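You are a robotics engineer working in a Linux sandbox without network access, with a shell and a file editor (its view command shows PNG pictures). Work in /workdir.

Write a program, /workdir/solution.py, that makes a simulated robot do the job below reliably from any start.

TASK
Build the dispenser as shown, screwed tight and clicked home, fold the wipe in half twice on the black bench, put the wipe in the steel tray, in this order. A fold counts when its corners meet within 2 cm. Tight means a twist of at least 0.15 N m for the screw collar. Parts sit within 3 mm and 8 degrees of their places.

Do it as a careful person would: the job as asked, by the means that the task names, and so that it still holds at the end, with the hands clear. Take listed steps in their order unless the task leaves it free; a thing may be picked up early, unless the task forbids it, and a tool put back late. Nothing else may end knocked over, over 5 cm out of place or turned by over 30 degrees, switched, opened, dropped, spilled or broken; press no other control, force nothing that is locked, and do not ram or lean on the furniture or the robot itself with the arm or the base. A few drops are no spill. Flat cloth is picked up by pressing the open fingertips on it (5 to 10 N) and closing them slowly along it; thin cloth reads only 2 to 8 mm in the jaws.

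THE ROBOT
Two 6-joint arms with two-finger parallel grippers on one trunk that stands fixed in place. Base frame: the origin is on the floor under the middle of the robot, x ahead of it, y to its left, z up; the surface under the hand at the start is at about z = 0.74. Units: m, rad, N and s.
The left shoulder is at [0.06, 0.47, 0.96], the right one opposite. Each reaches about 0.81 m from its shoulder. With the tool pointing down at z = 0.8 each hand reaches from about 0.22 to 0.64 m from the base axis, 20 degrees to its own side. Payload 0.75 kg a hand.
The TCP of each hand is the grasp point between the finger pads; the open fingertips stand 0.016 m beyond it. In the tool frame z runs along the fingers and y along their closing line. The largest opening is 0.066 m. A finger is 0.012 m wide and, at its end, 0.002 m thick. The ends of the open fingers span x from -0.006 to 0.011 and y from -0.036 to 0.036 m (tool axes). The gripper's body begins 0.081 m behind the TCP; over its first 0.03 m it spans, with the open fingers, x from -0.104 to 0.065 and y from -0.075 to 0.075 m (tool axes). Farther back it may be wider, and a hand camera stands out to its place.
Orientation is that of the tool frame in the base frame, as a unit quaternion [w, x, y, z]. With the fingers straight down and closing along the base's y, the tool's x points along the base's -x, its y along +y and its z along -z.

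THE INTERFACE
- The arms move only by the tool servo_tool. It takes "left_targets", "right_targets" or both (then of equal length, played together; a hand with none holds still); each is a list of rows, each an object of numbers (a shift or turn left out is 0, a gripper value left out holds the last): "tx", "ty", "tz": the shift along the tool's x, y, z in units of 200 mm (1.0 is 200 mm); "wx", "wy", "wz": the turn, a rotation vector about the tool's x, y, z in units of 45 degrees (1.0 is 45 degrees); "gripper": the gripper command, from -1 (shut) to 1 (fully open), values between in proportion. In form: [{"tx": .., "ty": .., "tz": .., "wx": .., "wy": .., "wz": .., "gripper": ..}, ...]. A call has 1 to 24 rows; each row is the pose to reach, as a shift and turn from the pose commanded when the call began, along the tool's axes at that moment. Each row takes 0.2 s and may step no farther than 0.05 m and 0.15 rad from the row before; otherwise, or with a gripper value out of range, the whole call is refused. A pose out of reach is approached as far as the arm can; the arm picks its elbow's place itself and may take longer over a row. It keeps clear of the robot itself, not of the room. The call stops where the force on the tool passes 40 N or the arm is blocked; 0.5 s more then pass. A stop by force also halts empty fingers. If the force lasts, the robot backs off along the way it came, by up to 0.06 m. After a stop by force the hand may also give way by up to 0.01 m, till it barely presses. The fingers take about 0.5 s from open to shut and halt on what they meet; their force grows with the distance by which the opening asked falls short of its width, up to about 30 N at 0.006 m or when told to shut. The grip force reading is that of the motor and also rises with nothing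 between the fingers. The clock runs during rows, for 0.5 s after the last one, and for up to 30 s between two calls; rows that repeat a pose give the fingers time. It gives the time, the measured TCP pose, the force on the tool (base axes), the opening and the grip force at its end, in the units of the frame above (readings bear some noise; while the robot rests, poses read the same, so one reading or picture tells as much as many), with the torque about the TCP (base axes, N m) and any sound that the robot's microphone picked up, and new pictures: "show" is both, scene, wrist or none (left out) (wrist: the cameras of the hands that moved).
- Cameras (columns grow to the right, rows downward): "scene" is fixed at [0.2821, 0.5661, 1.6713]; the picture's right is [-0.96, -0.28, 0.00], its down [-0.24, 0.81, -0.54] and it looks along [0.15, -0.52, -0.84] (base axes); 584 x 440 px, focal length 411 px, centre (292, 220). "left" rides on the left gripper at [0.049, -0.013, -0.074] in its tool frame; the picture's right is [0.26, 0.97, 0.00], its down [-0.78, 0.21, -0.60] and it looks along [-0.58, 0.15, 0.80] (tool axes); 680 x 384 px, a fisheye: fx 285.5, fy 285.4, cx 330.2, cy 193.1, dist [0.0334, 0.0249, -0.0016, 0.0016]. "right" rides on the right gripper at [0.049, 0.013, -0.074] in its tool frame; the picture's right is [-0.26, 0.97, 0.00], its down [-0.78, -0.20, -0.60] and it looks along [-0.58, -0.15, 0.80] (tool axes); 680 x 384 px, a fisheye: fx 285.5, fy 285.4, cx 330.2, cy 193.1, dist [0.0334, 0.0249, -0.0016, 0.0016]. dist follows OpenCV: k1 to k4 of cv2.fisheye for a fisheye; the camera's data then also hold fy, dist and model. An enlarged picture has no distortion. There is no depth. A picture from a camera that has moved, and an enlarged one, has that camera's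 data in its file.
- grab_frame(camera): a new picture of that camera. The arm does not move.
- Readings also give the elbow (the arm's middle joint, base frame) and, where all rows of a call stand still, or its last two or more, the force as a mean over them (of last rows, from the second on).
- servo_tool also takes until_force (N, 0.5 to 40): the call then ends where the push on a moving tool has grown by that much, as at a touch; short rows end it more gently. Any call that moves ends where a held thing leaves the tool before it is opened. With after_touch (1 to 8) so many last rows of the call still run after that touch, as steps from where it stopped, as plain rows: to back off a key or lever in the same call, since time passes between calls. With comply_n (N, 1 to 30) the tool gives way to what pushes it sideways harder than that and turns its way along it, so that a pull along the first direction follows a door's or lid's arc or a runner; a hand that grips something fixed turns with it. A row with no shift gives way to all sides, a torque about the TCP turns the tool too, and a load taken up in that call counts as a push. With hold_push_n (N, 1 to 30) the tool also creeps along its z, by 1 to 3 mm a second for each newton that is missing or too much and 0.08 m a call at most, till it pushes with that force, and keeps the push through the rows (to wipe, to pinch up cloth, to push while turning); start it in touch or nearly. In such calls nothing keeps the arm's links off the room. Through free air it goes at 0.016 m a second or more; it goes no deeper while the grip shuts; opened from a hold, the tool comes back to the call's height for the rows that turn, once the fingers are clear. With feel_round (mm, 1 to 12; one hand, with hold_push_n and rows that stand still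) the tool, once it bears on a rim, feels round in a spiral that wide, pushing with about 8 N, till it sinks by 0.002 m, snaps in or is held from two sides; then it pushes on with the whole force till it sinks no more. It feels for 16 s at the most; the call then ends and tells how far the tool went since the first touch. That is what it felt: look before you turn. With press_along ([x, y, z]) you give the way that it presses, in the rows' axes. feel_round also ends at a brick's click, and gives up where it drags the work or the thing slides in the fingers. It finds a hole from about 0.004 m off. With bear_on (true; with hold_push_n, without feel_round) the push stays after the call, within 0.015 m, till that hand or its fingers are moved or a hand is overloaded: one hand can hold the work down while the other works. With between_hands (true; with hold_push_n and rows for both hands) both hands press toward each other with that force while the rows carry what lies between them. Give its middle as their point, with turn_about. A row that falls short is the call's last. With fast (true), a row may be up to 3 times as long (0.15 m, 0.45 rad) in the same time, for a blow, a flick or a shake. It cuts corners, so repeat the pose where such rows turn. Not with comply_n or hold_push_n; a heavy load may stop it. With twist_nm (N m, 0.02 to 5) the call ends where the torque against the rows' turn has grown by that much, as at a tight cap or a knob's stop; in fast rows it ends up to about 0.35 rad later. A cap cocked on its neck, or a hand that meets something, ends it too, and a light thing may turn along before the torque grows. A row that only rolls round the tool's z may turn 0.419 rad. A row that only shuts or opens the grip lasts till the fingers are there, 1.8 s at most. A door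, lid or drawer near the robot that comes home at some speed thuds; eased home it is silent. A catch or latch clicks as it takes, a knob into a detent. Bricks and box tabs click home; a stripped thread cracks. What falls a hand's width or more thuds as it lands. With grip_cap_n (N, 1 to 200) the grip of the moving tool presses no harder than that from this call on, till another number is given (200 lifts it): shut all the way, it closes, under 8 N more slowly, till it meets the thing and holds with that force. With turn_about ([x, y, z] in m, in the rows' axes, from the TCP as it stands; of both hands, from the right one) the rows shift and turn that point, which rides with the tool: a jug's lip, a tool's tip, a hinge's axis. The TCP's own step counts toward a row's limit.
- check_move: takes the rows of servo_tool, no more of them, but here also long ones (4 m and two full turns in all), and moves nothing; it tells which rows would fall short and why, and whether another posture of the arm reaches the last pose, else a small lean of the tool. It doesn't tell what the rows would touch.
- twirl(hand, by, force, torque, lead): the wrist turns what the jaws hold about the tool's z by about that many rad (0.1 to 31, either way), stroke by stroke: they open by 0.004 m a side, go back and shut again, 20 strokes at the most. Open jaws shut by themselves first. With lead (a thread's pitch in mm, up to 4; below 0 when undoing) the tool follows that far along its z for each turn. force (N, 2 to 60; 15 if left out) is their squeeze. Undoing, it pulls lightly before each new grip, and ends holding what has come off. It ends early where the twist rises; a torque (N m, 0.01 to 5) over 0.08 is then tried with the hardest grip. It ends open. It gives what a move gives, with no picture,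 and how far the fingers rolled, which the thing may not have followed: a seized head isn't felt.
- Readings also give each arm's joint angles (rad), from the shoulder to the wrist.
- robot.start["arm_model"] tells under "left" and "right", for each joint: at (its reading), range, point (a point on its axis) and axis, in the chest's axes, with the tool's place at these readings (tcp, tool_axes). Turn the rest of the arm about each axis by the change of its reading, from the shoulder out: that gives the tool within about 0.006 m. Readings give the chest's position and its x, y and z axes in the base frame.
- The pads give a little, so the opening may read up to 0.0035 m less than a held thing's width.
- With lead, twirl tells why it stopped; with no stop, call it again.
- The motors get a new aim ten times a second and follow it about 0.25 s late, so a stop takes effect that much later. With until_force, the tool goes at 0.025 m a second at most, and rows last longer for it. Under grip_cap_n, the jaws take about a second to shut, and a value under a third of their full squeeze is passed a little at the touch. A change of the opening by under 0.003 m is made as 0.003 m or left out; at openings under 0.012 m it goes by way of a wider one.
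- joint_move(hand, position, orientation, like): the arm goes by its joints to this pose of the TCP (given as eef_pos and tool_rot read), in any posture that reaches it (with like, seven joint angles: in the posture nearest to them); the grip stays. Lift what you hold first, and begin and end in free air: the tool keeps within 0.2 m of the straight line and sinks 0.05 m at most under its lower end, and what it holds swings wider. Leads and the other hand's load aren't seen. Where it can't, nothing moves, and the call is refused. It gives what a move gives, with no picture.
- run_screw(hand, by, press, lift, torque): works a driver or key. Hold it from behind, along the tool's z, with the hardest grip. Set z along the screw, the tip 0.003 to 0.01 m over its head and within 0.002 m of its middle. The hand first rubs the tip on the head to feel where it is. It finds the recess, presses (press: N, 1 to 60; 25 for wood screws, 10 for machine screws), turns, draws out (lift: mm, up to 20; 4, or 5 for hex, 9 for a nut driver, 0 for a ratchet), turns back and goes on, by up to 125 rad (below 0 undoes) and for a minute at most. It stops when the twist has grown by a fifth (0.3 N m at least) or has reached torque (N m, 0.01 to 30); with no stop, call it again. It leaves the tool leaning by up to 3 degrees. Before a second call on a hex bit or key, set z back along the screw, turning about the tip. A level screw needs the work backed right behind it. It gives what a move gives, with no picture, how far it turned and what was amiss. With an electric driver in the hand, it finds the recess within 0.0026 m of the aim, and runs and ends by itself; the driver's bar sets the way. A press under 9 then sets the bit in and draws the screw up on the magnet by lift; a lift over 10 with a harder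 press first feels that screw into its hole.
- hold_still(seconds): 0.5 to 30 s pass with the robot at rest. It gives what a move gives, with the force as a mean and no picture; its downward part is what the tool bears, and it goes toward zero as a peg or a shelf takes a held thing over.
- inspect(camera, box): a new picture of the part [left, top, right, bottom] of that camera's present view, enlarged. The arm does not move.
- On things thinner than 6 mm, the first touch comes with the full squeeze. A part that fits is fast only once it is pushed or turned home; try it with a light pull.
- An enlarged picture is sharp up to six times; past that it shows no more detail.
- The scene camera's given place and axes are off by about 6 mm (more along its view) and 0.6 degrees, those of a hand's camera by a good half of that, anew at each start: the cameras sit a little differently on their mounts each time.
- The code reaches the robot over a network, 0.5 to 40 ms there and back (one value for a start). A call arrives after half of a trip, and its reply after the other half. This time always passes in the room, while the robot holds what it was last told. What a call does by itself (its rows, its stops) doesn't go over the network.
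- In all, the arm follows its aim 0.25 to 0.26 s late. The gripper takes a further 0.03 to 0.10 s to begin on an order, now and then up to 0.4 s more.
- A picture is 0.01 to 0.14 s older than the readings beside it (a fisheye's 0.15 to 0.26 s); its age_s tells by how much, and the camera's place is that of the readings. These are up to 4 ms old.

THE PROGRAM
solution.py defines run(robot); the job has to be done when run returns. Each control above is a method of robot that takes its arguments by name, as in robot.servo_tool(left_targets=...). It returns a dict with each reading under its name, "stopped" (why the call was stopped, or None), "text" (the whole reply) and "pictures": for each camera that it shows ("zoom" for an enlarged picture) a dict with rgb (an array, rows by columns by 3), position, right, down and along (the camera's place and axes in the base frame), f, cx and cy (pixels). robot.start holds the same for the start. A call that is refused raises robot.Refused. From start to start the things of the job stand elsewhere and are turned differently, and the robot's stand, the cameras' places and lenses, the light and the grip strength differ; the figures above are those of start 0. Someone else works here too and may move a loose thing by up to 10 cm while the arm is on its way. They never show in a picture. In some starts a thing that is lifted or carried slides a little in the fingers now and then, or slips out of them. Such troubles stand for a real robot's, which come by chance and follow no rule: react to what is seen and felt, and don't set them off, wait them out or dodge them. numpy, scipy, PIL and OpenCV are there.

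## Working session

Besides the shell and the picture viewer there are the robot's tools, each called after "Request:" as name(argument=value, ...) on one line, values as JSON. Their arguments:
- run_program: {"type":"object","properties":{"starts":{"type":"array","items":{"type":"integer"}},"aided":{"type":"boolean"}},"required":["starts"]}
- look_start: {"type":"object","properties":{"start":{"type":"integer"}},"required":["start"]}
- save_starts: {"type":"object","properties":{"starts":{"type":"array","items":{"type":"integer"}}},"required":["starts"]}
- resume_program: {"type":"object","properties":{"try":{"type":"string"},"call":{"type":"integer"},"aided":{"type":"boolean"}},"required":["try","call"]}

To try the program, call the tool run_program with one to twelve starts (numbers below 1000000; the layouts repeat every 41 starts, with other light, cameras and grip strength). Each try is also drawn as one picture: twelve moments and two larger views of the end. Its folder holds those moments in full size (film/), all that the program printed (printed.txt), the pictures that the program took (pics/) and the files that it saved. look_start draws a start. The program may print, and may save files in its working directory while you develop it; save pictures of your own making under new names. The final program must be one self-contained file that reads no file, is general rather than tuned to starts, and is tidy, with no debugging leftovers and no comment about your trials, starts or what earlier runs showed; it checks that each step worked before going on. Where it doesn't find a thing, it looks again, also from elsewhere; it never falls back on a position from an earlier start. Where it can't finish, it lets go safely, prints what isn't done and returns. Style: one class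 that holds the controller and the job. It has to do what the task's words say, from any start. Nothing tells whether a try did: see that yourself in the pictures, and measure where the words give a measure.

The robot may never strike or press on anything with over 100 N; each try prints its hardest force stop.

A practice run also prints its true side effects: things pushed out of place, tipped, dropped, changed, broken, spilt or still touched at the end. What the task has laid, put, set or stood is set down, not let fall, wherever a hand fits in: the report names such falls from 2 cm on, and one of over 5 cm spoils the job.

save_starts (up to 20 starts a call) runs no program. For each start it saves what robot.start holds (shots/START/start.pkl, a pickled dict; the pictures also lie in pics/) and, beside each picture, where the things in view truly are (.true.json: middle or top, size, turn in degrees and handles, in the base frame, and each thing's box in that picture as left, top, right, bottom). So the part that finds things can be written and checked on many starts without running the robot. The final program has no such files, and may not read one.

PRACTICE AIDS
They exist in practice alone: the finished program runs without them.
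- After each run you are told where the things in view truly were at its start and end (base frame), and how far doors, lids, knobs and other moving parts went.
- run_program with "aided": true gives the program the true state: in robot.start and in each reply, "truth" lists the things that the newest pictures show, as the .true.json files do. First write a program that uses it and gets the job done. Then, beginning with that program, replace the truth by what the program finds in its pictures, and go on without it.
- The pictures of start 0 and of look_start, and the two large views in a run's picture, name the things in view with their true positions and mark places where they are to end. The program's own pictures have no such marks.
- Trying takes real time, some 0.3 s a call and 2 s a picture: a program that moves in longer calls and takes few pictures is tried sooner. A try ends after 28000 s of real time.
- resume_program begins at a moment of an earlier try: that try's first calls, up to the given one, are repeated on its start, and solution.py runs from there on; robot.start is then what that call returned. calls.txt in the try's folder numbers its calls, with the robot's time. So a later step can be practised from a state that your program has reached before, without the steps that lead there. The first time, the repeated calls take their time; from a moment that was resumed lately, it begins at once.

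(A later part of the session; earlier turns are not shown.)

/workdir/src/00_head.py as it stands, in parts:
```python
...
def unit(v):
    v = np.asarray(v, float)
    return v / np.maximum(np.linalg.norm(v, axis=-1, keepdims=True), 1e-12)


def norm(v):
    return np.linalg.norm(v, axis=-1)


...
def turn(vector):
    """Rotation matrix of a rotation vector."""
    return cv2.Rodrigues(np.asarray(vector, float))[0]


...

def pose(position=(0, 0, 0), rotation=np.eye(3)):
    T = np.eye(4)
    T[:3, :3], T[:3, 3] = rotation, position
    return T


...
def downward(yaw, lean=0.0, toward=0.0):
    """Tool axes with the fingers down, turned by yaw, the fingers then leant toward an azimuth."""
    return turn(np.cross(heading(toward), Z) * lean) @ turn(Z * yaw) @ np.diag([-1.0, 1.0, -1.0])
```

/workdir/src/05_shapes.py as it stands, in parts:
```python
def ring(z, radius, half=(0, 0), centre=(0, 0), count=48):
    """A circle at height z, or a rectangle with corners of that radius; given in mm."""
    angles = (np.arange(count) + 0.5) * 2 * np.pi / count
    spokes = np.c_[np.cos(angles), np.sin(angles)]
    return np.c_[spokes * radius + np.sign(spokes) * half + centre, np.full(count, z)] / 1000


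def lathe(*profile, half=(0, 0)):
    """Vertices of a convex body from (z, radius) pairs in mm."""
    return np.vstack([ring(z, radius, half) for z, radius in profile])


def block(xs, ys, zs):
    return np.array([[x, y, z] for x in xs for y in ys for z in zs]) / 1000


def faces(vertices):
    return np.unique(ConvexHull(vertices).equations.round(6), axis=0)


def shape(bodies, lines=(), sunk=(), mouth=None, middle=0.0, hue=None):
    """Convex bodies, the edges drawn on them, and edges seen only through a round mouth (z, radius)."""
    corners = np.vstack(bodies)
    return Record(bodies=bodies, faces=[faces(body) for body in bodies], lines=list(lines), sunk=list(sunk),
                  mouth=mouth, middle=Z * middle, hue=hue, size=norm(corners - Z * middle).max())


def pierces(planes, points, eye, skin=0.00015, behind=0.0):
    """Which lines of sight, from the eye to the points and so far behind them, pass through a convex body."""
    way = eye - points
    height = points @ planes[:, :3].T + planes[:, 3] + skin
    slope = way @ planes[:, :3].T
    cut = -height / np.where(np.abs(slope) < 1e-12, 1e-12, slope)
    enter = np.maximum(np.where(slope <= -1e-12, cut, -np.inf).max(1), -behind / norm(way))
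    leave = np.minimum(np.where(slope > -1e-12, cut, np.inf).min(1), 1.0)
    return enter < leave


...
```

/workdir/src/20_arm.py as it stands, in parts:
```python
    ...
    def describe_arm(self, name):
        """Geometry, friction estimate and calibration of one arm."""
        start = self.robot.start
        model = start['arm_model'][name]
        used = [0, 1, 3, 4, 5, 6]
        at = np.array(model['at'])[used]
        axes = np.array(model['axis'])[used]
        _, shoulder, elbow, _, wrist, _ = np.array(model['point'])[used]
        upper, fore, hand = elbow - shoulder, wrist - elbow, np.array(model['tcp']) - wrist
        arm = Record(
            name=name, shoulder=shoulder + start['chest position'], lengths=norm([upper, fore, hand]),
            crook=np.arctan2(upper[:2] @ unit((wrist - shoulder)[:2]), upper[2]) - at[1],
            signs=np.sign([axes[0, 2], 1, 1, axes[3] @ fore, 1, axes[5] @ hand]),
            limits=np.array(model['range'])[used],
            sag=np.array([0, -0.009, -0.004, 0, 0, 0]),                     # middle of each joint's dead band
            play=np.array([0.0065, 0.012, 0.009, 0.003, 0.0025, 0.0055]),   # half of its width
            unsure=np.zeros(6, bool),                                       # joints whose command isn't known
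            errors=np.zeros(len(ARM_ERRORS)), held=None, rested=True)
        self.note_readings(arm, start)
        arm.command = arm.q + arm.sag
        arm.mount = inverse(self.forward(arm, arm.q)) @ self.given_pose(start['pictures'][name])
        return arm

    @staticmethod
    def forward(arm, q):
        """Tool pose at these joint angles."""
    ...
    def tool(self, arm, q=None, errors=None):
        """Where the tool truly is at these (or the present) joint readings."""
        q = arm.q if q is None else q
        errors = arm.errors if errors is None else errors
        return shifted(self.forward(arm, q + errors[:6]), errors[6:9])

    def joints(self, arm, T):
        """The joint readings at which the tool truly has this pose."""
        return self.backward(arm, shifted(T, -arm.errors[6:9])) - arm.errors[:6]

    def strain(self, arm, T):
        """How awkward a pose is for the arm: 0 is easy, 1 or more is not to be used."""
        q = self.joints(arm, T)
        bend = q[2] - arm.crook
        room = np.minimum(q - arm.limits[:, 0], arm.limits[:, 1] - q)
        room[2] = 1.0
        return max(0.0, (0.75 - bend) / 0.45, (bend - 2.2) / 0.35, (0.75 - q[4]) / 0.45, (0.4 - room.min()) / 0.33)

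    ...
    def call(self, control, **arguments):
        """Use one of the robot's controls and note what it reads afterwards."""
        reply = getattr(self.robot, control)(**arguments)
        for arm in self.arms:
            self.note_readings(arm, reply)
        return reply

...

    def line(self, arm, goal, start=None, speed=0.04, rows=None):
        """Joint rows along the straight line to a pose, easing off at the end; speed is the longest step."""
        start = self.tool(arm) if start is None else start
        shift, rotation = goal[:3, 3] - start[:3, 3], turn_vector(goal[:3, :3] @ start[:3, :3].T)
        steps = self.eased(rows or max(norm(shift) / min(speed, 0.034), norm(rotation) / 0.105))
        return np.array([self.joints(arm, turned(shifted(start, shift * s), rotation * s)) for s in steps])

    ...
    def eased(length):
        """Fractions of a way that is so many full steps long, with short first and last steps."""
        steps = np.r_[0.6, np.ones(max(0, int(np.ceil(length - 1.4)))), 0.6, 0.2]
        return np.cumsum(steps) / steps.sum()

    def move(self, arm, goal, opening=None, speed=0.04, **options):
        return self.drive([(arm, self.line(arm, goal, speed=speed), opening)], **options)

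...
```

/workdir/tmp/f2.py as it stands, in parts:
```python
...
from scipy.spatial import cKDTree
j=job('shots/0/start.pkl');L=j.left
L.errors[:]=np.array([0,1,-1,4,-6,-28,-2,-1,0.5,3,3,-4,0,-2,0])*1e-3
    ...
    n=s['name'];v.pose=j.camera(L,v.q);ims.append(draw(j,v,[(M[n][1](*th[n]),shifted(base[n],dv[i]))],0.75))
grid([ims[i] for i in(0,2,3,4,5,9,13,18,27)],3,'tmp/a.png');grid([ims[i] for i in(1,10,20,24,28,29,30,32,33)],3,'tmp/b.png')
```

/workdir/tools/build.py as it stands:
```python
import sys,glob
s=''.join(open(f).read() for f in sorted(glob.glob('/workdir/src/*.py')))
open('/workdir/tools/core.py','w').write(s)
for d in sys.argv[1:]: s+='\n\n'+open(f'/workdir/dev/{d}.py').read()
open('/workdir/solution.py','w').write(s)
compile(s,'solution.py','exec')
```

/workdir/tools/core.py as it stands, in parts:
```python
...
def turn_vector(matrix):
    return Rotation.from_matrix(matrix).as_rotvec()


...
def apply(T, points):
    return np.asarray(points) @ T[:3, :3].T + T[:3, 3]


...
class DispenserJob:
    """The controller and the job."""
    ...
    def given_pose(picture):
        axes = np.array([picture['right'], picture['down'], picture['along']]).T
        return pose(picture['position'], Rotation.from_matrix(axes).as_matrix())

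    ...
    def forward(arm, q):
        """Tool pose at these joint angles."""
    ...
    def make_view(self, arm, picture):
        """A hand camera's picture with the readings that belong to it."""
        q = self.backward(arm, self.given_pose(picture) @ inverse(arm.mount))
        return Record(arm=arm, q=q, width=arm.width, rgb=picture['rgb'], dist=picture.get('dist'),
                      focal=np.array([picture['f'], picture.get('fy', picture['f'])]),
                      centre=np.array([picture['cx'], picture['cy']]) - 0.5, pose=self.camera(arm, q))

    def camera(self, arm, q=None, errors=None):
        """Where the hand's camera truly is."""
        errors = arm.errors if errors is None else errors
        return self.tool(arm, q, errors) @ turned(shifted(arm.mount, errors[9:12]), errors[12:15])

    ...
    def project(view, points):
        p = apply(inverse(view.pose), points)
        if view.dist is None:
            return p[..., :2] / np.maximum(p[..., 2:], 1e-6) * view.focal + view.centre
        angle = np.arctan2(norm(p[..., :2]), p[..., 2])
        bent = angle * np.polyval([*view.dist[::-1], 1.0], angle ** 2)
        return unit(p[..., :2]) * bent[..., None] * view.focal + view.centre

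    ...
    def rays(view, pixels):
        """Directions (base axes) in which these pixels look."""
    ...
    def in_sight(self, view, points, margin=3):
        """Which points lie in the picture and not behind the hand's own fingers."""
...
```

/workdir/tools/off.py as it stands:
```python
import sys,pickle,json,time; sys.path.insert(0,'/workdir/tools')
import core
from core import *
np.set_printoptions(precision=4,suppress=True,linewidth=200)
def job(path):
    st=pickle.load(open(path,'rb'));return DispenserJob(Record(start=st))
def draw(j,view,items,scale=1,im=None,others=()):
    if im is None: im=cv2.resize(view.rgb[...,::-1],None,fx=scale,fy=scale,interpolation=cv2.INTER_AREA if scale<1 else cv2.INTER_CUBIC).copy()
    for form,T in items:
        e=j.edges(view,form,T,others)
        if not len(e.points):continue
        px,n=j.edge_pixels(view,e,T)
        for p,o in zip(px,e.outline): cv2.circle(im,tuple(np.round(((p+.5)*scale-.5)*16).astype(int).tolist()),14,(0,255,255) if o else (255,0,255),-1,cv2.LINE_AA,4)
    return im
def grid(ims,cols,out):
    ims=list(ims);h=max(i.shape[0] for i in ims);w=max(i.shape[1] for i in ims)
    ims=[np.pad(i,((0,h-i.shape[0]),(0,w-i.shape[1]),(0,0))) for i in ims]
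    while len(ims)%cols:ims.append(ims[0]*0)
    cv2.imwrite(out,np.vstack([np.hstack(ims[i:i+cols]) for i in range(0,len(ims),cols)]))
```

```bash
cd /workdir && head -36 runs/009_start0/printed.txt | cut -c1-60,150-260 ; cat > tmp/g1.py <<'E'
import sys;sys.path.insert(0,'tools')
from off import *
j=job('shots/0/start.pkl');L=j.left
D=pickle.load(open('runs/009_start0/log.pkl','rb'))
def jac(q):
    T=j.forward(L,q);return np.array([np.r_[(U:=j.forward(L,q+e*1e-5))[:3,3]-T[:3,3],turn_vector(U[:3,:3]@T[:3,:3].T)] for e in np.eye(6)]).T*1e5
for l in D['log']:
    print(l['tag'],np.round((l['cmd']-l['q'])*1000,1),np.round(-jac(l['q']).T@np.r_[l['F'],l['T']],2),np.round(l['F'],0))
L.errors[:]=np.array([0,0,2.3,4.4,-7.6,-24.2,-2,0,1.5,3,1.9,-3.8,0,0,-.7])*1e-3
ims=[]
for s in D['shots']:
    p=s['pic'];v=Record(pose=j.given_pose(p),dist=None,focal=np.array([p['f']]*2),centre=np.array([p['cx'],p['cy']])-.5)
    big=p['f']<1500;st=0.0005 if big else 0.0002;ax=Y if s['k']==1 else X
    a=np.arange(-330,330)*st;b=np.arange(-560,100)*st
    P=apply(s['T'],a[None,:,None]*ax+b[:,None,None]*Z);im=cv2.remap(p['rgb'],j.project(v,P).astype(np.float32),None,cv2.INTER_CUBIC)[...,::-1]
    im=(255*np.clip(im/160.,0,1)**0.7).astype(np.uint8)
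    g=0.02 if big else 0.01
    for t in np.arange(-.3,.3,g):
        u=int(round((t-a[0])/st));w=int(round((t-b[0])/st))
        if 0<=u<660:im[::4,u]=(0,255,255);cv2.putText(im,'%d'%round(t*1000),(u-10,655),0,.35,(0,0,255))
        if 0<=w<660:im[w,::4]=(0,255,255);cv2.putText(im,'%d'%round(t*1000),(0,w),0,.35,(0,0,255))
    print(s['k'],s['w'],p['f']);ims.append(im)
grid(ims[:3]+ims[7:],3,'tmp/a.png');grid(ims[3:7],2,'tmp/b.png')
E
python tmp/g1.py
```

```text
[0.9342 0.2094 0.2887] [-0.3557  0.486   0.7983]
0 0.0 [-0.7994  0.5015  1.7214  2.1501  1.3458 -1.3876]
1 0.9212745045192673 [-0.7994  0.5015  1.7214  2.1501  1.345
2 0.0 [-0.7994  0.5015  1.7214  2.1501  1.3458  1.754 ]
0.02 None [-0.3 -0.1 20.1] [1.91 0.54 3.55] [-0.06  0.08  0.
0.01 None [-0.1 -0.5  8.6] [1.87 0.42 3.12] [-0.08  0.11  0.
0.005 None [2.7 0.5 5.5] [-8.44  0.38  3.12] [-0.05  0.01 -0
0 None [-1.4 -1.4  0.2] [2.43 0.01 3.81] [0.08 0.15 0.06]
-0.003 None [-1.1 -1.1  0.1] [-9.85 -0.66  8.28] [-0.06  0.1
-0.006 None [-0.9 -1.  -0.1] [-9.73 -1.74 14.08] [0.07 0.21 
-0.009 None [-0.7 -1.  -0.2] [-10.66  -2.22  22.75] [-0.06  
-0.012 None [-0.5 -1.1 -0.4] [-17.24  -2.    30.44] [-0.11  
-0.015 None [-0.5 -1.  -0.4] [-15.45  -0.95  34.52] [ 0.01  
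-0.018 stopped in row 2 (left hand): the force on the tool p the measured one [0.4 0.2 0. ] [0.44 0.76 3.05] [-0.07 -0.03 -0.02]
-0.012 None [ 0.9  0.5 -0.5] [-13.65  -0.04  29.87] [-0.03  
-0.006 None [ 0.6  0.4 -0.3] [-4.89  0.37 17.31] [-0.07  0.2
0 None [-2.5 -0.5  0.1] [ 3.52  0.04 -2.53] [0.04 0.01 0.07]
0.01 None [-1.6 -0.5  9.7] [-0.03 -0.14 -5.8 ] [-0.03 -0.06 
0.1 None [-0.8 -0.6 97.6] [-0.87  1.35 -5.45] [-0.04 -0.08 -
0.02 None [-2.9  2.4 19.7] [ 0.55 -0.66  3.71] [0.01 0.15 0.
0.01 None [-0.1 -0.  10.6] [-9.27  0.53  3.57] [ 0.    0.14 
0.005 None [ 1.6 -0.   5.2] [-8.83 -2.33  3.98] [0.   0.15 0
0 None [ 2.2 -0.4  3.8] [-2.81 -0.17  9.06] [-0.05  0.15  0.
-0.003 None [ 2.4 -0.3  3.7] [-13.87  -1.54  13.11] [ 0.05  
-0.006 None [3.5 0.2 3.7] [-12.71  -1.69  18.01] [-0.06  0.4
-0.009 None [3.9 0.2 3.5] [-23.8    0.09  23.31] [0.03 0.25 
-0.012 None [5.1 0.1 3.2] [-20.79  -0.31  26.52] [-0.06  0.5
-0.015 stopped in row 3 (left hand): the force on the tool p the measured one [ 5.5 -0.2  4.1] [-1.   -0.74  2.92] [-0.03  0.1   0.02]
-0.018 stopped in row 3 (left hand): the force on the tool p the measured one [7.1 0.3 4.1] [-1.09 -0.69  2.24] [-0.04  0.1   0.02]
-0.012 None [7.4 0.6 3.7] [-12.48  -1.25  20.31] [0.01 0.08 
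-0.006 None [7.2 0.6 3.9] [ 0.9   0.67 11.61] [ 0.01  0.03 -
0 None [ 2.7 -0.   3.9] [ 9.38 -0.07 -2.93] [-0.05 -0.16  0.
0.01 None [-2.1 -0.1  6.7] [ 9.62  0.83 -6.76] [ 0.02 -0.09 
0.1 None [-1.4 -0.2 99.3] [-1.17  0.28 -5.96] [-0.04 -0.09 -
0.02 None [ 1.1 -0.5 18.6] [-9.36 -2.6   3.86] [ 0.02  0.11 
0.01 None [ 4.3  1.2 11.5] [-7.9  -1.8   3.29] [-0.12  0.01 
air [ -6.3  -1.9 -15.2   8.5   5.4 -12. ] [-2.3   2.1  -0.65  0.93 -1.6  -0.04] [-6.  8.  2.]
air [  1.5 -22.2   0.    7.8   3.3 -14.1] [ 0.85 -1.91 -0.36 -0.08  1.06 -0.07] [ 3. -4. -2.]
air [  1.4 -16.9  -1.3   4.8   5.5   6.9] [ 0.55 -0.66 -0.12  0.08  0.3   0.12] [ 0. -2. -1.]
air [  7.6 -22.8   0.5   0.4  -1.2  -7.6] [ 0.31 -0.14  2.76 -0.08  1.87 -0.16] [10. -0. -0.]
air [ 7.9 -2.3  7.9  4.1 -7.4 10.7] [0.09 1.82 1.64 0.26 0.26 0.16] [ 2. -0.  4.]
press [  1.6  -2.6   9.    4.  -10.8  11.5] [-0.24  1.66  1.45  0.05  0.3   0.09] [2. 1. 4.]
press [ 1.2 -4.   6.1  7.7 -3.1  2.1] [-0.21  1.47  1.3   0.09  0.26  0.1 ] [2. 0. 3.]
press [ 2.3 -4.8 -6.4  2.9 -4.   0.5] [-0.39 -0.45 -3.02 -0.11 -1.69 -0.02] [-8.  0.  3.]
press [ 6.2  0.4  1.5  4.9  0.8 -1.4] [0.01 1.83 1.62 0.02 0.34 0.06] [2. 0. 4.]
press [  5.3   4.7 -10.6   4.6 -15.7   3.8] [ 0.    1.09 -2.85 -0.   -2.1  -0.03] [-10.  -1.   8.]
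press [  9.2  11.5  -9.8   4.2 -23.4  10.3] [ 0.37  3.28 -1.82  0.09 -2.18  0.02] [-10.  -2.  14.]
press [  9.1  19.7  -5.5   8.  -27.9   9.3] [ 0.34  6.35 -0.73  0.37 -2.49  0.21] [-11.  -2.  23.]
press [  7.8  26.6 -11.   11.1 -35.5  -4.4] [ 0.22  7.97 -2.17  0.19 -3.85  0.06] [-17.  -2.  30.]
press [  2.7  34.6 -11.7   8.  -42.7 -10.1] [ 0.06  9.49 -1.06 -0.18 -3.93 -0.14] [-15.  -1.  35.]
press [  5.8 -13.   -0.5  -4.7  -1.2   6.6] [-0.26  1.32  0.82 -0.06  0.13 -0.02] [0. 1. 3.]
press [  1.7  26.2  -7.   -4.2 -28.8  -1.7] [-0.31  8.44 -0.74 -0.2  -3.18 -0.09] [-14.  -0.  30.]
press [  4.3  10.5  -0.2  -7.9 -16.9  10.9] [-0.24  5.55  0.93 -0.1  -1.2  -0.05] [-5.  0. 17.]
press [  6.6 -17.6  -0.4  -2.9  -6.7  11. ] [ 0.02 -0.27  1.04  0.06  0.7   0.07] [ 4.  0. -3.]
press [  5.8 -24.9  -7.8  -1.    1.6   8.9] [-0.1  -2.21 -1.08  0.16  0.06  0.15] [-0. -0. -6.]
press [  3.2 -29.4 -11.4   1.2   5.8   4.6] [-0.45 -2.13 -1.53 -0.25 -0.07 -0.1 ] [-1.  1. -5.]
air [ -5.7  -8.  -10.3  -1.7  -4.5  10.6] [-0.31 -0.66 -3.17  0.   -1.72  0.09] [-10.   0.   1.]
press [ 2.3 -2.6 -0.1  2.6 -5.1  4.8] [0.34 1.91 1.17 0.06 0.27 0.02] [ 1. -1.  4.]
press [ -5.2  -2.  -15.6 -22.3  -3.   26.2] [-0.49 -0.04 -2.7  -0.14 -1.39 -0.06] [-9.  1.  4.]
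press [  7.9  -5.6  -7.9 -34.4  -7.7  44.8] [ 0.96  0.18 -2.51  0.07 -1.37  0.02] [-9. -2.  4.]
press [  7.8   1.8   5.6 -13.9  -3.4  20.9] [0.01 4.12 1.44 0.05 0.22 0.02] [-3. -0.  9.]
press [  1.2   8.4  -2.3   1.5 -10.7   2.5] [ 0.42  4.18 -1.63 -0.03 -1.19 -0.03] [-14.  -2.  13.]
press [-1.  14.1 -3.5 13.4 -9.1 -6.7] [ 0.46  6.64 -0.1   0.12 -0.92  0.08] [-13.  -2.  18.]
press [ -6.2  20.2  -8.    1.  -15.4   3.8] [-0.77  7.45 -2.66 -0.12 -2.03 -0.01] [-24.   0.  23.]
press [ -0.1  25.3  -3.6 -14.1 -15.7  19.5] [-0.41  9.46 -0.85 -0.06 -1.56 -0.01] [-21.  -0.  27.]
press [ -0.2 -15.4  -3.8   1.5  -2.2   1.5] [ 0.35  1.26  0.36  0.07 -0.03  0.03] [-1. -1.  3.]
press [  0.9 -15.8  -3.5 -11.7  -1.4  16.8] [ 0.32  0.88  0.13  0.07 -0.1   0.04] [-1. -1.  2.]
press [  1.3  23.   -1.8 -10.8   6.4  11.5] [ 0.28  8.35  1.11  0.04 -0.21  0.  ] [-12.  -1.  20.]
press [  4.1   9.    9.  -33.6  16.8  38.2] [-0.3   6.43  3.85 -0.01  1.3  -0.03] [ 1.  1. 12.]
press [  9.5 -22.3   9.3 -41.2   1.5  51.9] [0.23 0.48 2.99 0.17 1.49 0.1 ] [ 9. -0. -3.]
press [  6.8 -26.8   4.1 -17.9   2.8  25.6] [-0.14 -1.58  1.91 -0.01  1.17 -0.02] [10.  1. -7.]
press [  2.  -24.9 -18.3  -8.8   6.7   8.9] [-0.17 -3.2  -2.35 -0.03 -0.68  0.01] [-1.  0. -6.]
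air [  6.    4.4 -25.4   0.3  19.9 -11. ] [ 1.57 -0.72 -3.25 -0.43 -1.97 -0.14] [-10.  -5.   0.]
press [ -2.8  -3.6 -12.1   3.6   5.3   3.6] [ 0.63 -0.23 -2.98 -0.48 -2.05  0.04] [-9. -3.  4.]
press [ -5.8  -1.4 -13.6   7.5   8.8 -10.8] [ 0.4  -0.17 -2.45 -0.37 -1.74 -0.06] [-8. -2.  3.]
press [ 0.2  1.2 -4.  11.2 11.4 -3. ] [-0.13  1.6   1.25  0.29  0.2   0.03] [2. 1. 3.]
press [  0.6   6.2 -22.    9.1   6.1 -12.8] [ 0.83  0.99 -3.5  -0.65 -2.84 -0.2 ] [-13.  -3.   8.]
press [ -0.1  10.7 -19.8   6.8  -2.9   5.2] [ 0.61  2.26 -3.26 -0.29 -3.21  0.13] [-14.  -3.  12.]
press [ -2.1  12.5 -13.4   4.  -17.5   9.5] [ 0.25  4.2  -3.35 -0.32 -4.07  0.14] [-17.  -3.  18.]
press [ -9.8  21.   -2.1   8.3 -17.3   1.4] [-1.22  7.53  0.98  0.18 -2.62  0.04] [-8.  2. 21.]
press [-11.5  25.8 -18.5  12.1 -25.9  -5.9] [-0.56  7.49 -2.92 -0.27 -5.07  0.17] [-21.  -2.  27.]
press [ -0.2 -11.2 -11.3   5.1  14.2  -7.9] [ 0.09  0.92 -0.19  0.04 -0.52  0.03] [-2. -0.  3.]
press [  0.3 -11.4 -10.1   2.9  14.2  -5.8] [-0.53  1.7   1.66  0.18  0.34 -0.08] [3. 2. 3.]
press [-11.   28.8  -6.2  11.8 -18.7  -4.7] [-1.56 10.8   2.99  0.64 -2.85 -0.14] [-6.  4. 28.]
press [ -8.8  14.1 -17.3   9.1 -12.2   5.8] [-0.34  6.1  -2.03 -0.01 -4.08  0.14] [-16.  -1.  22.]
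press [-5.2 -7.6 -1.9  6.4  3.6 -3.5] [-1.27  3.6   2.62  0.35  0.16 -0.08] [3. 4. 7.]
press [  2.4 -23.2  -1.9   6.1  19.4  -5.3] [-0.8  -0.51  2.88  0.34  2.34  0.03] [10.  3. -6.]
press [  3.9 -12.2 -33.9   2.2  30.4 -12.9] [ 0.12 -2.39 -1.41 -0.45  0.22 -0.1 ] [-1. -0. -6.]
0 0.0659 980.8
0 0.0659 2342.4
0 0.0202 2342.4
1 0.0659 979.2
1 0.0659 2340.1
1 0.0198 979.2
1 0.0198 2340.1
2 0.0655 979.2
2 0.0655 2340.1
2 0.0198 2340.1
```

View /workdir/tmp/a.png

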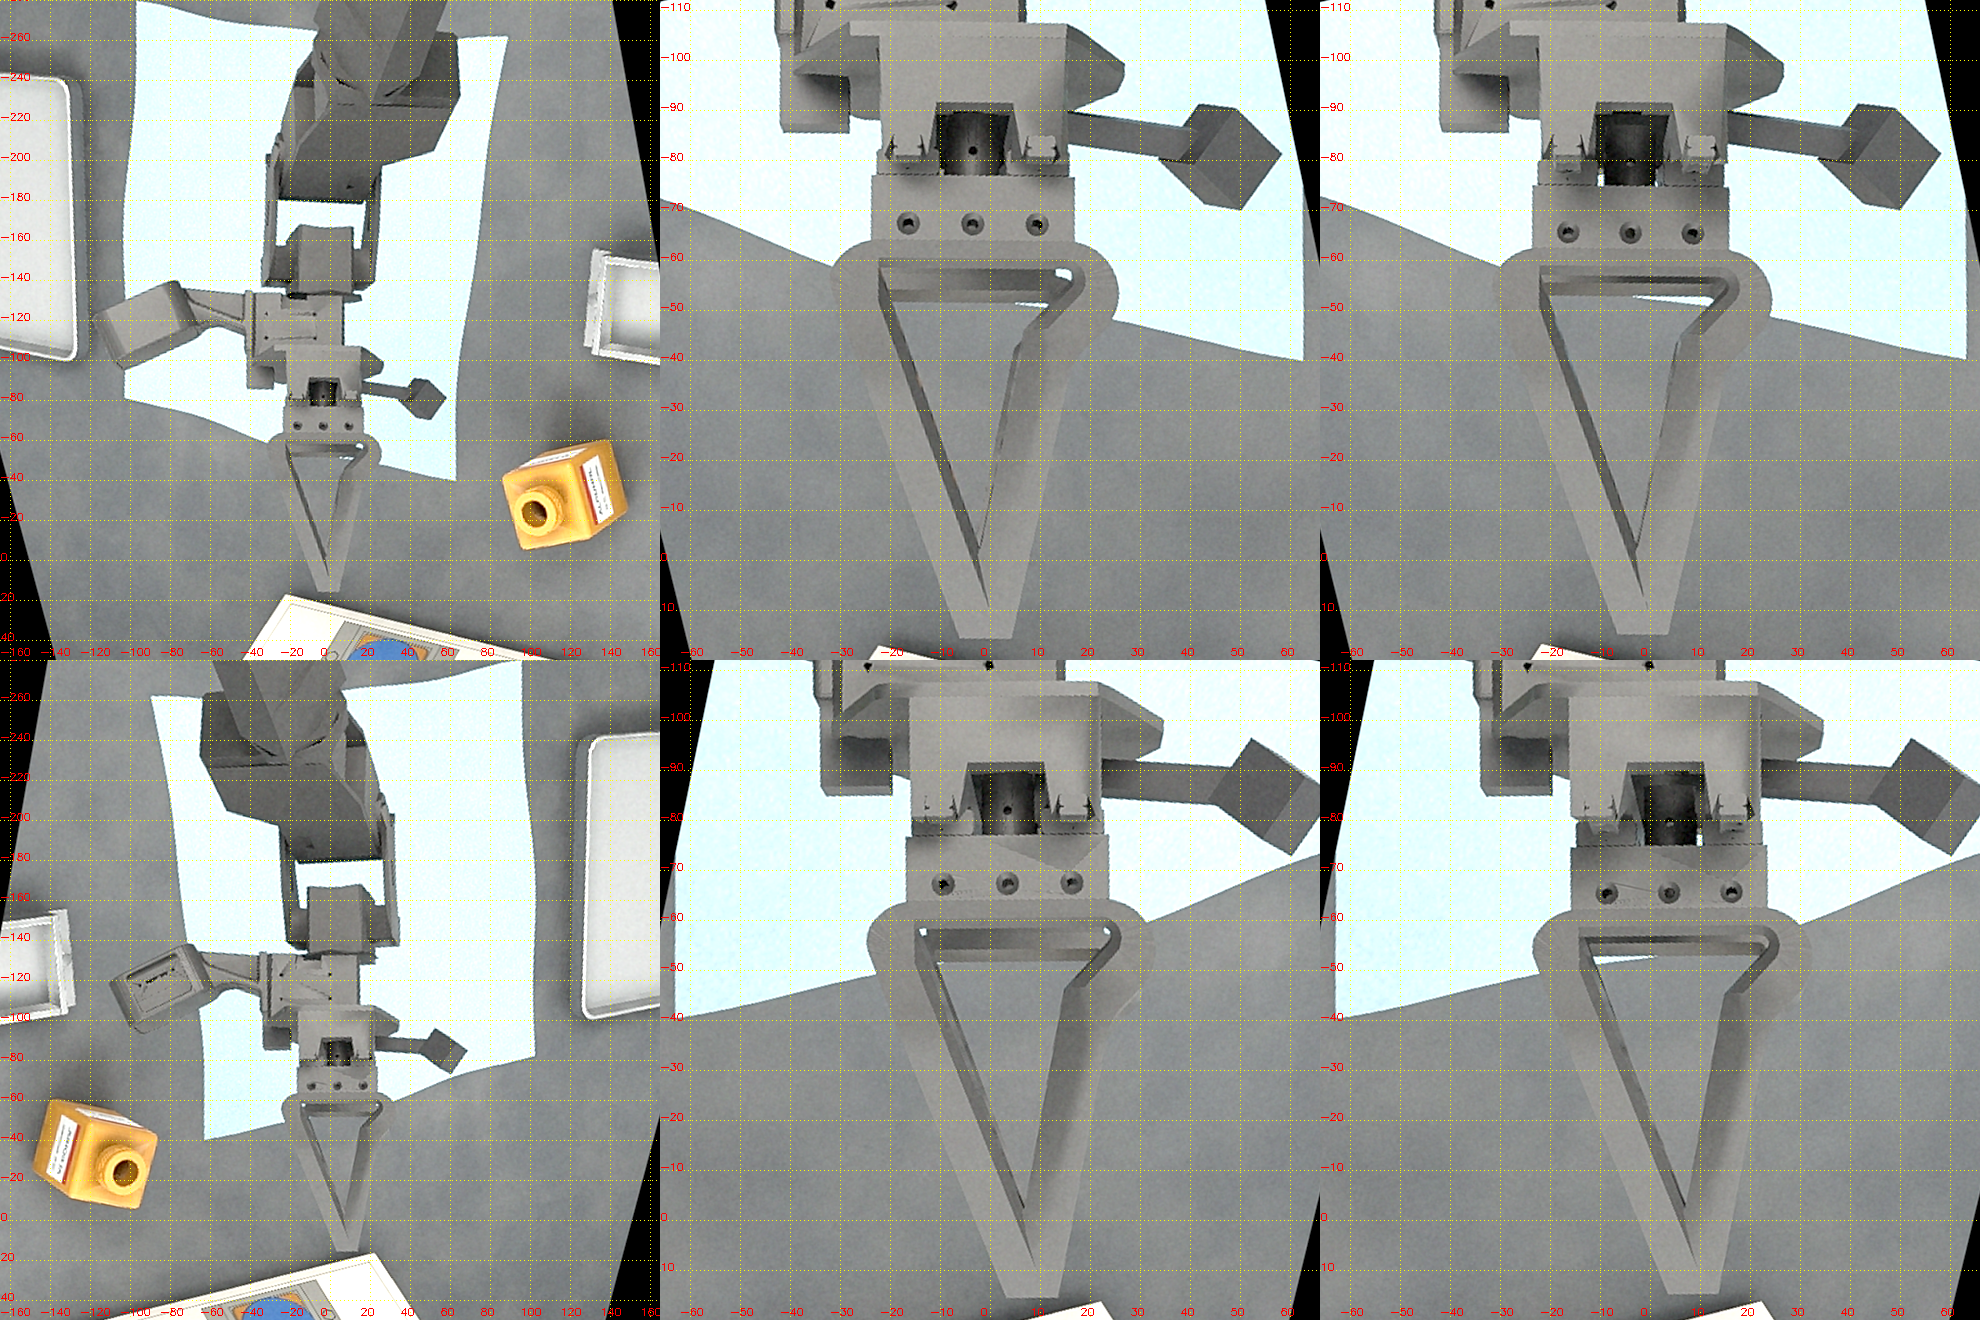

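View /workdir/tmp/b.png

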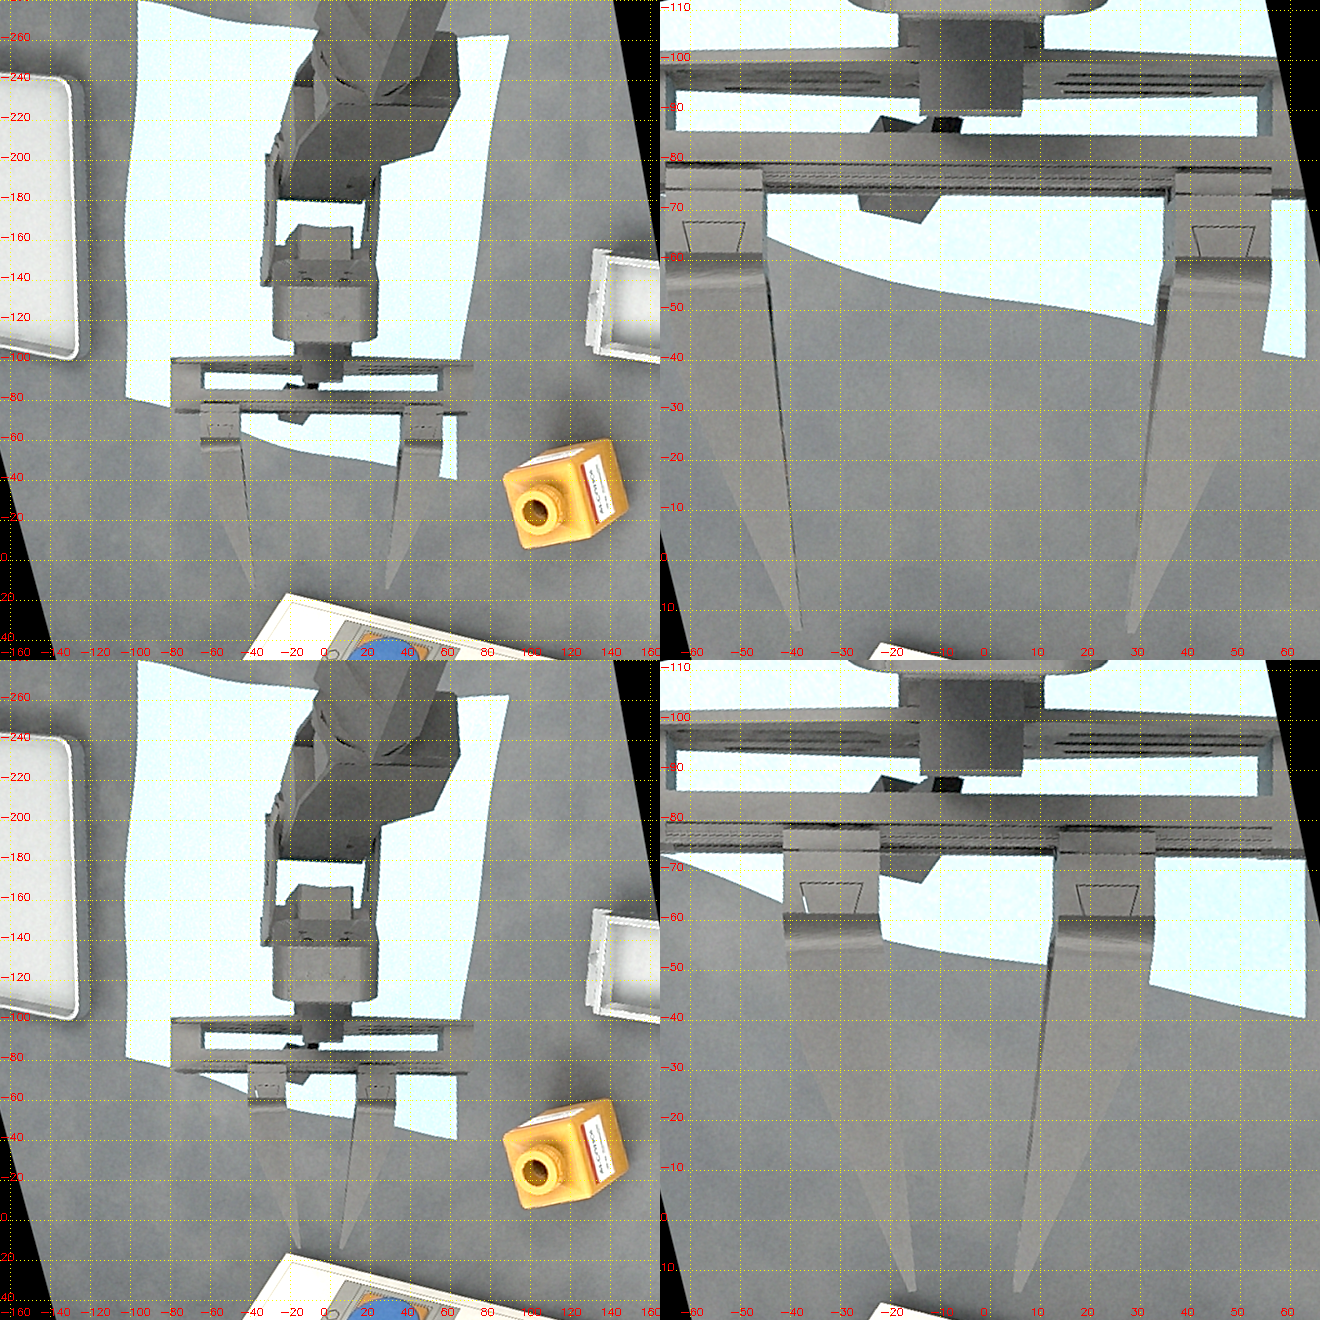

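```bash
cd /workdir
cat > src/06_parts.py <<'E'
def square(z, half):
    return ring(z, 0, (half, half), count=4)


def labels(half_width, distance, heights):
    """Outlines of the bands of a label on each of four walls."""
    return [np.array([[distance, -half_width, low], [distance, half_width, low], [distance, half_width, high],
                      [distance, -half_width, high]]) / 1000 @ turn(Z * wall * np.pi / 2).T
            for wall in range(4) for low, high in zip(heights, heights[1:])]


# Coloured things are found by their hue, the others by marks: loops that are brighter (1) or darker (-1) inside.
FORMS = {
    'bottle': shape([np.vstack([lathe((0, 1.9), (2, 3.85), (67.3, 3.85), (69.3, 2.35), half=(22.2, 22.2)),
                                ring(72, 15.1)]), lathe((72, 15.1), (85, 15.2), (85.9, 14.7))],
                    [ring(85.9, 9)] + labels(20.1, 26.15, (27.6, 53.3, 59.8)), middle=43, hue=(34, 14), sides=4),
    'pump': shape([lathe((-72.4, 2.8), (-30.2, 2.8)), lathe((-30.2, 2.8), (-24.1, 7.6), (0, 7.6)),
                   lathe((0, 14.5), (2.1, 14.5)), lathe((2.1, 6.2), (33.2, 6.2), (33.7, 5.7)),
                   lathe((33.7, 3.2), (40, 3.2), (40.5, 2.7))], middle=-16, sides=1,
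                  rest=pose(Z * 0.0143, turn(Y * np.radians(80.9))),
                  marks=[(ring(7, 0, (21, 2.8), (-50, 0), 4), 1), (ring(13, 0, (13, 7.6), (-14, 0), 4), 1),
                         (ring(13, 0, (2, 14), (1, 0), 4), 1), (ring(18, 0, (16, 4), (20, 0), 4), 1)]),
    'collar': shape([lathe((0, 20.9), (10.8, 20.9), (13.1, 20.6), (13.8, 20.3))], [ring(13.7, 20.4), ring(13.8, 7.35)],
                    middle=7, hue=(0, 16)),
    'sleeve': shape([lathe((0, 10.5), (0.6, 11.15), (24.5, 11.15), (25.1, 10.55))],
                    [ring(25.1, 10.55), ring(25.1, 7.4)], middle=12.5, hue=(152, 25)),
    'dish': shape([lathe((0, 7), (8.5, 22.8), (20, 23.55))],
                  [ring(20, 23.55), ring(20, 22.2)], [ring(13.5, 17)], mouth=(0.02, 0.0217), middle=14,
                  marks=[(ring(20, 23.5), 1)]),
    'cover': shape([lathe((0, 27.2), (12.2, 27.2), (13.95, 26.45), (14.7, 24.7))], middle=7.5, hue=(214, 20)),
    'nest': shape([block((-32, 32), (-46.2, 46.2), (0, 1.6)), block((-32.1, 32.1), (-32.1, 32.1), (1.6, 21.5))],
                  [square(21.5, 32.1), square(21.5, 28)], middle=15, sides=2,
                  marks=[(square(21.5, 32), 1), (ring(1.6, 0, (32, 46), count=4), 1)]),
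    'stand': shape([lathe((0, 28), (4.8, 28)), lathe((4.8, 14), (78.9, 14))],
                   [ring(4.8, 28), ring(78.9, 14), ring(78.9, 9.1)], middle=40,
                   marks=[(ring(4.8, 28), 1), (ring(78.9, 14), 1), (ring(78.9, 9.1), -1)]),
    'tray': shape([lathe((0, 10), (22, 10), half=(100, 100))], [ring(22, 10, (100, 100))], middle=11, sides=4,
                  marks=[(ring(22, 10, (100, 100)), 1)]),
    'leaflet': shape([np.vstack([block((-96, 96), (-210, 210), (0,)), block((40, 44), (-210, 210), (265,))])],
                     middle=100, sides=1, marks=[(ring(0, 0, (96, 210), count=4), 1)]),
}

# The hand in its tool frame; the finger is the one on the side of +y, with the jaws shut.
FINGER = [np.vstack([block((-1, 9), (0, 2), (16,)), block((-27, 20), (6, 25), (-50,))]),
          block((-28, 28), (6, 27), (-78, -47))]
PALM = [block((-22, 22), (-78, 78), (-108, -75)), block((15, 66), (-26, 26), (-97, -68)),
        block((-117, -20), (-27, 27), (-142, -94)), block((-42, 42), (-42, 42), (-250, -85))]
FINGER_FACES, PALM_FACES = [faces(body) for body in FINGER], [faces(body) for body in PALM]


E
python - <<'E'
s=open('/workdir/src/05_shapes.py').read()
a=s.index('def shape(');b=s.index('def pierces')
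s=s[:a]+'''def shape(bodies, lines=(), sunk=(), mouth=None, middle=0.0, hue=None, marks=(), sides=0, rest=np.eye(4)):
    """Convex bodies, the edges drawn on them, and edges seen only through a round mouth (z, radius).

    rest is its pose on a level surface; it then looks the same from so many sides (0: from all).
    """
    corners, middle = np.vstack(bodies), Z * middle / 1000
    return Record(bodies=bodies, faces=[faces(body) for body in bodies], lines=list(lines), sunk=list(sunk),
                  mouth=mouth, middle=middle, hue=hue, marks=marks, sides=sides, rest=rest, corners=corners,
                  size=norm(corners - middle).max())


'''+s[b:]
open('/workdir/src/05_shapes.py','w').write(s)
s=open('/workdir/src/20_arm.py').read()
a=s.index('    def line(');b=s.index('    @staticmethod\n    def eased')
s=s[:a]+'''    def line(self, arm, goal, start=None, speed=0.034, rows=None):
        """Joint rows along the straight line to a pose, easing off at the end; speed is the longest step."""
        start = self.tool(arm) if start is None else start
        first, last = self.joints(arm, start), self.joints(arm, goal)

        def between(s):
            return pose(start[:3, 3] + s * (goal - start)[:3, 3], self.tool(arm, first + s * (last - first))[:3, :3])

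        shares = np.linspace(0, 1, 13)
        poses = [between(s) for s in shares]
        effort = np.cumsum([0] + [max(norm((b - a)[:3, 3]) / speed, angle_between(a, b) / 0.105, 1e-6)
                                  for a, b in zip(poses, poses[1:])])
        steps = self.eased(rows or effort[-1]) * effort[-1]
        return np.array([self.joints(arm, between(s)) for s in np.interp(steps, effort, shares)])

'''+s[b:]
s=s.replace("opening=None, speed=0.04,","opening=None, speed=0.034,")
open('/workdir/src/20_arm.py','w').write(s)
s=open('/workdir/src/00_head.py').read()
s=s.replace('def pose(position','''def angle_between(A, B):
    return np.arccos(np.clip((np.sum(A[:3, :3] * B[:3, :3]) - 1) / 2, -1, 1))


def pose(position''')
open('/workdir/src/00_head.py','w').write(s)
E
cat > dev/survey0.py <<'E'
SURVEY = {'left': [(0.36, 0.24, 0.98, 0.0, 0.2, 3.1), (0.42, 0.12, 0.97, 0.9, 0.3, -1.6), (0.52, 0.32, 0.96, 1.3, 0.35, -0.3),
                   (0.56, 0.44, 0.97, 0.3, 0.25, 3.1), (0.34, 0.50, 0.97, -0.4, 0.35, 2.8), (0.33, 0.35, 0.96, -1.6, 0.25, 1.6),
                   (0.56, 0.33, 0.95, -2.1, 0.35, 0.3), (0.55, 0.20, 0.98, -0.7, 0.15, 2.4)],
          'right': [(0.42, -0.42, 0.98, 0.6, 0.25, -2.2), (0.52, -0.22, 0.97, 1.7, 0.3, -0.5), (0.36, -0.12, 1.0, 1.2, 0.25, -2.4),
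                    (0.40, -0.06, 1.0, 0.0, 0.15, 2.5), (0.50, -0.05, 0.96, -1.2, 0.35, 1.2)]}
def run(robot):
    j=DispenserJob(robot);L,R=j.arms;log=[]
    pickle.dump(robot.start,open('start.pkl','wb'))
    j.move(R,pose([0.36,-0.45,0.98],downward(0)))
    for arm in j.arms:
        for x,y,z,yaw,lean,to in SURVEY[arm.name]:
            j.move(arm,pose([x,y,z],downward(yaw,lean,to)),relax=True);j.call('hold_still',seconds=0.5)
            g=robot.grab_frame(camera=arm.name);log.append(dict(arm=arm.name,pic=g['pictures'][arm.name],truth=g.get('truth')))
        if arm is L:j.move(L,pose([0.36,0.55,0.98],downward(0)))
    pickle.dump(log,open('log.pkl','wb'))
E
python tools/build.py util survey0; cat > tmp/c1.py <<'E'
import sys;sys.path.insert(0,'tools')
from off import *
exec(open('dev/survey0.py').read())
j=job('shots/0/start.pkl');G=np.mgrid[0.1:0.9:.005,-.65:.75:.005];P=np.c_[G.reshape(2,-1).T,np.full(G[0].size,.75)];ims=[]
for arm in j.arms:
    v=j.make_view(arm,j.robot.start['pictures'][arm.name]);c=0
    ov=v.rgb[...,::-1].copy();uv=np.mgrid[0:680:4,0:384:4].reshape(2,-1).T;ok=j.in_sight(v,v.pose[:3,3]+j.rays(v,uv)*.4);ov[uv[~ok,1],uv[~ok,0]]=(0,0,255)
    for x,y,z,yaw,lean,to in SURVEY[arm.name]:
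        T=pose([x,y,z],downward(yaw,lean,to));v.q=j.joints(arm,T);v.pose=j.camera(arm,v.q);print(j.strain(arm,T),v.q)
        c=c+(j.in_sight(v,P)&(unit(v.pose[:3,3]-P)[:,2]>.64)).reshape(G[0].shape)
    im=cv2.resize(cv2.applyColorMap((c*40).clip(0,255).astype(np.uint8),cv2.COLORMAP_JET),None,fx=2.4,fy=2.4,interpolation=0)
    for t in np.arange(-.6,.8,.1):im[::3,int((t+.65)*480)%672]=255;cv2.putText(im,'%.1f'%t,(int((t+.65)*480),10),0,.35,(255,255,255))
    for t in np.arange(.2,.85,.1):im[int((t-.1)*480),::3]=255;cv2.putText(im,'%.1f'%t,(0,int((t-.1)*480)),0,.35,(255,255,255))
    ims+=[im,ov]
grid(ims,2,'tmp/a.png')
E
python tmp/c1.py
```

```text
0.0 [-0.5988  0.2014  1.592  -0.1054  1.5189 -0.5844]
0.0 [-0.6777  0.3894  1.3626 -0.2539  1.2157 -1.5099]
0.0 [-0.3179  0.239   1.6354  0.0077  0.9172 -1.6215]
0.5424469718151763 [-0.0583  0.7698  0.702  -0.0044  1.9198 -0.3593]
0.0 [0.0205 0.0089 1.9081 0.1218 1.5537 0.3982]
0.0 [-0.5583 -0.0631  2.0078  0.213   1.3425  0.9782]
0.0 [-0.3534  0.4031  1.42    0.2428  1.0493  1.6537]
1.6585912809164969 [-0.5158  1.0187  0.1997  0.0381  2.0692  0.2   ]
0.0 [ 0.2273  0.1651  1.6498 -0.163   1.518  -0.3484]
0.0 [ 0.5986  0.4989  1.1856 -0.2747  1.3265 -1.0521]
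0.17648366228536022 [ 0.8508  0.5616  0.9711  0.0281  1.8573 -0.3446]
0.5043114607171878 [0.823  0.6978 0.719  0.1513 1.7388 0.8473]
0.31853589826682366 [0.7093 0.7439 0.8026 0.1691 1.2875 1.8871]
```

View /workdir/tmp/a.png

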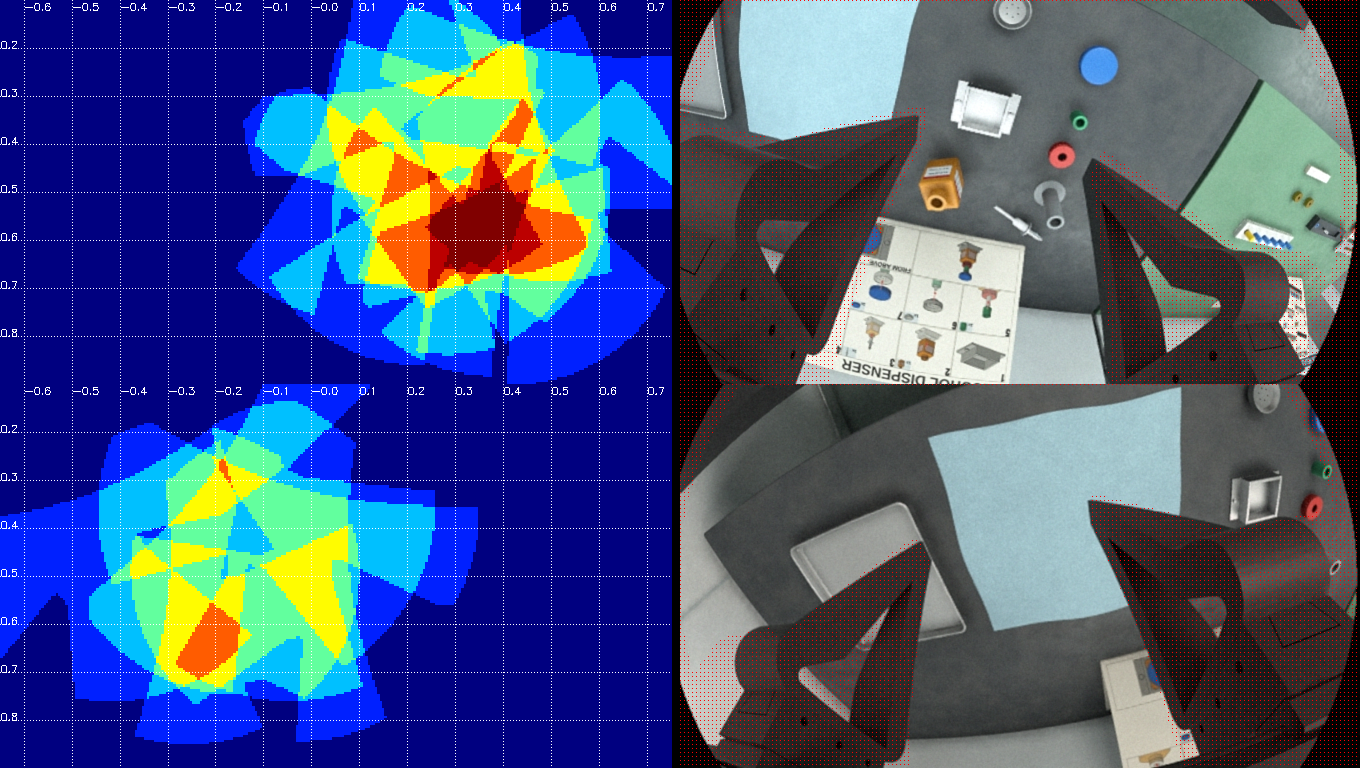

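```bash
cd /workdir && sed -i 's/(0.55, 0.20, 0.98, -0.7, 0.15, 2.4)/(0.47, 0.13, 0.98, -0.6, 0.1, -0.6)/; s/(0.56, 0.44, 0.97, 0.3, 0.25, 3.1)/(0.55, 0.46, 0.97, 0.1, 0.2, 3.1)/; s/\[(0.42, -0.42, 0.98, 0.6, 0.25, -2.2),/[(0.42, -0.35, 0.98, -0.9, 0.2, 2.2), (0.42, -0.42, 0.98, 0.6, 0.25, -2.2),/' dev/survey0.py && python tools/build.py util survey0
```

```text
(no output)
```

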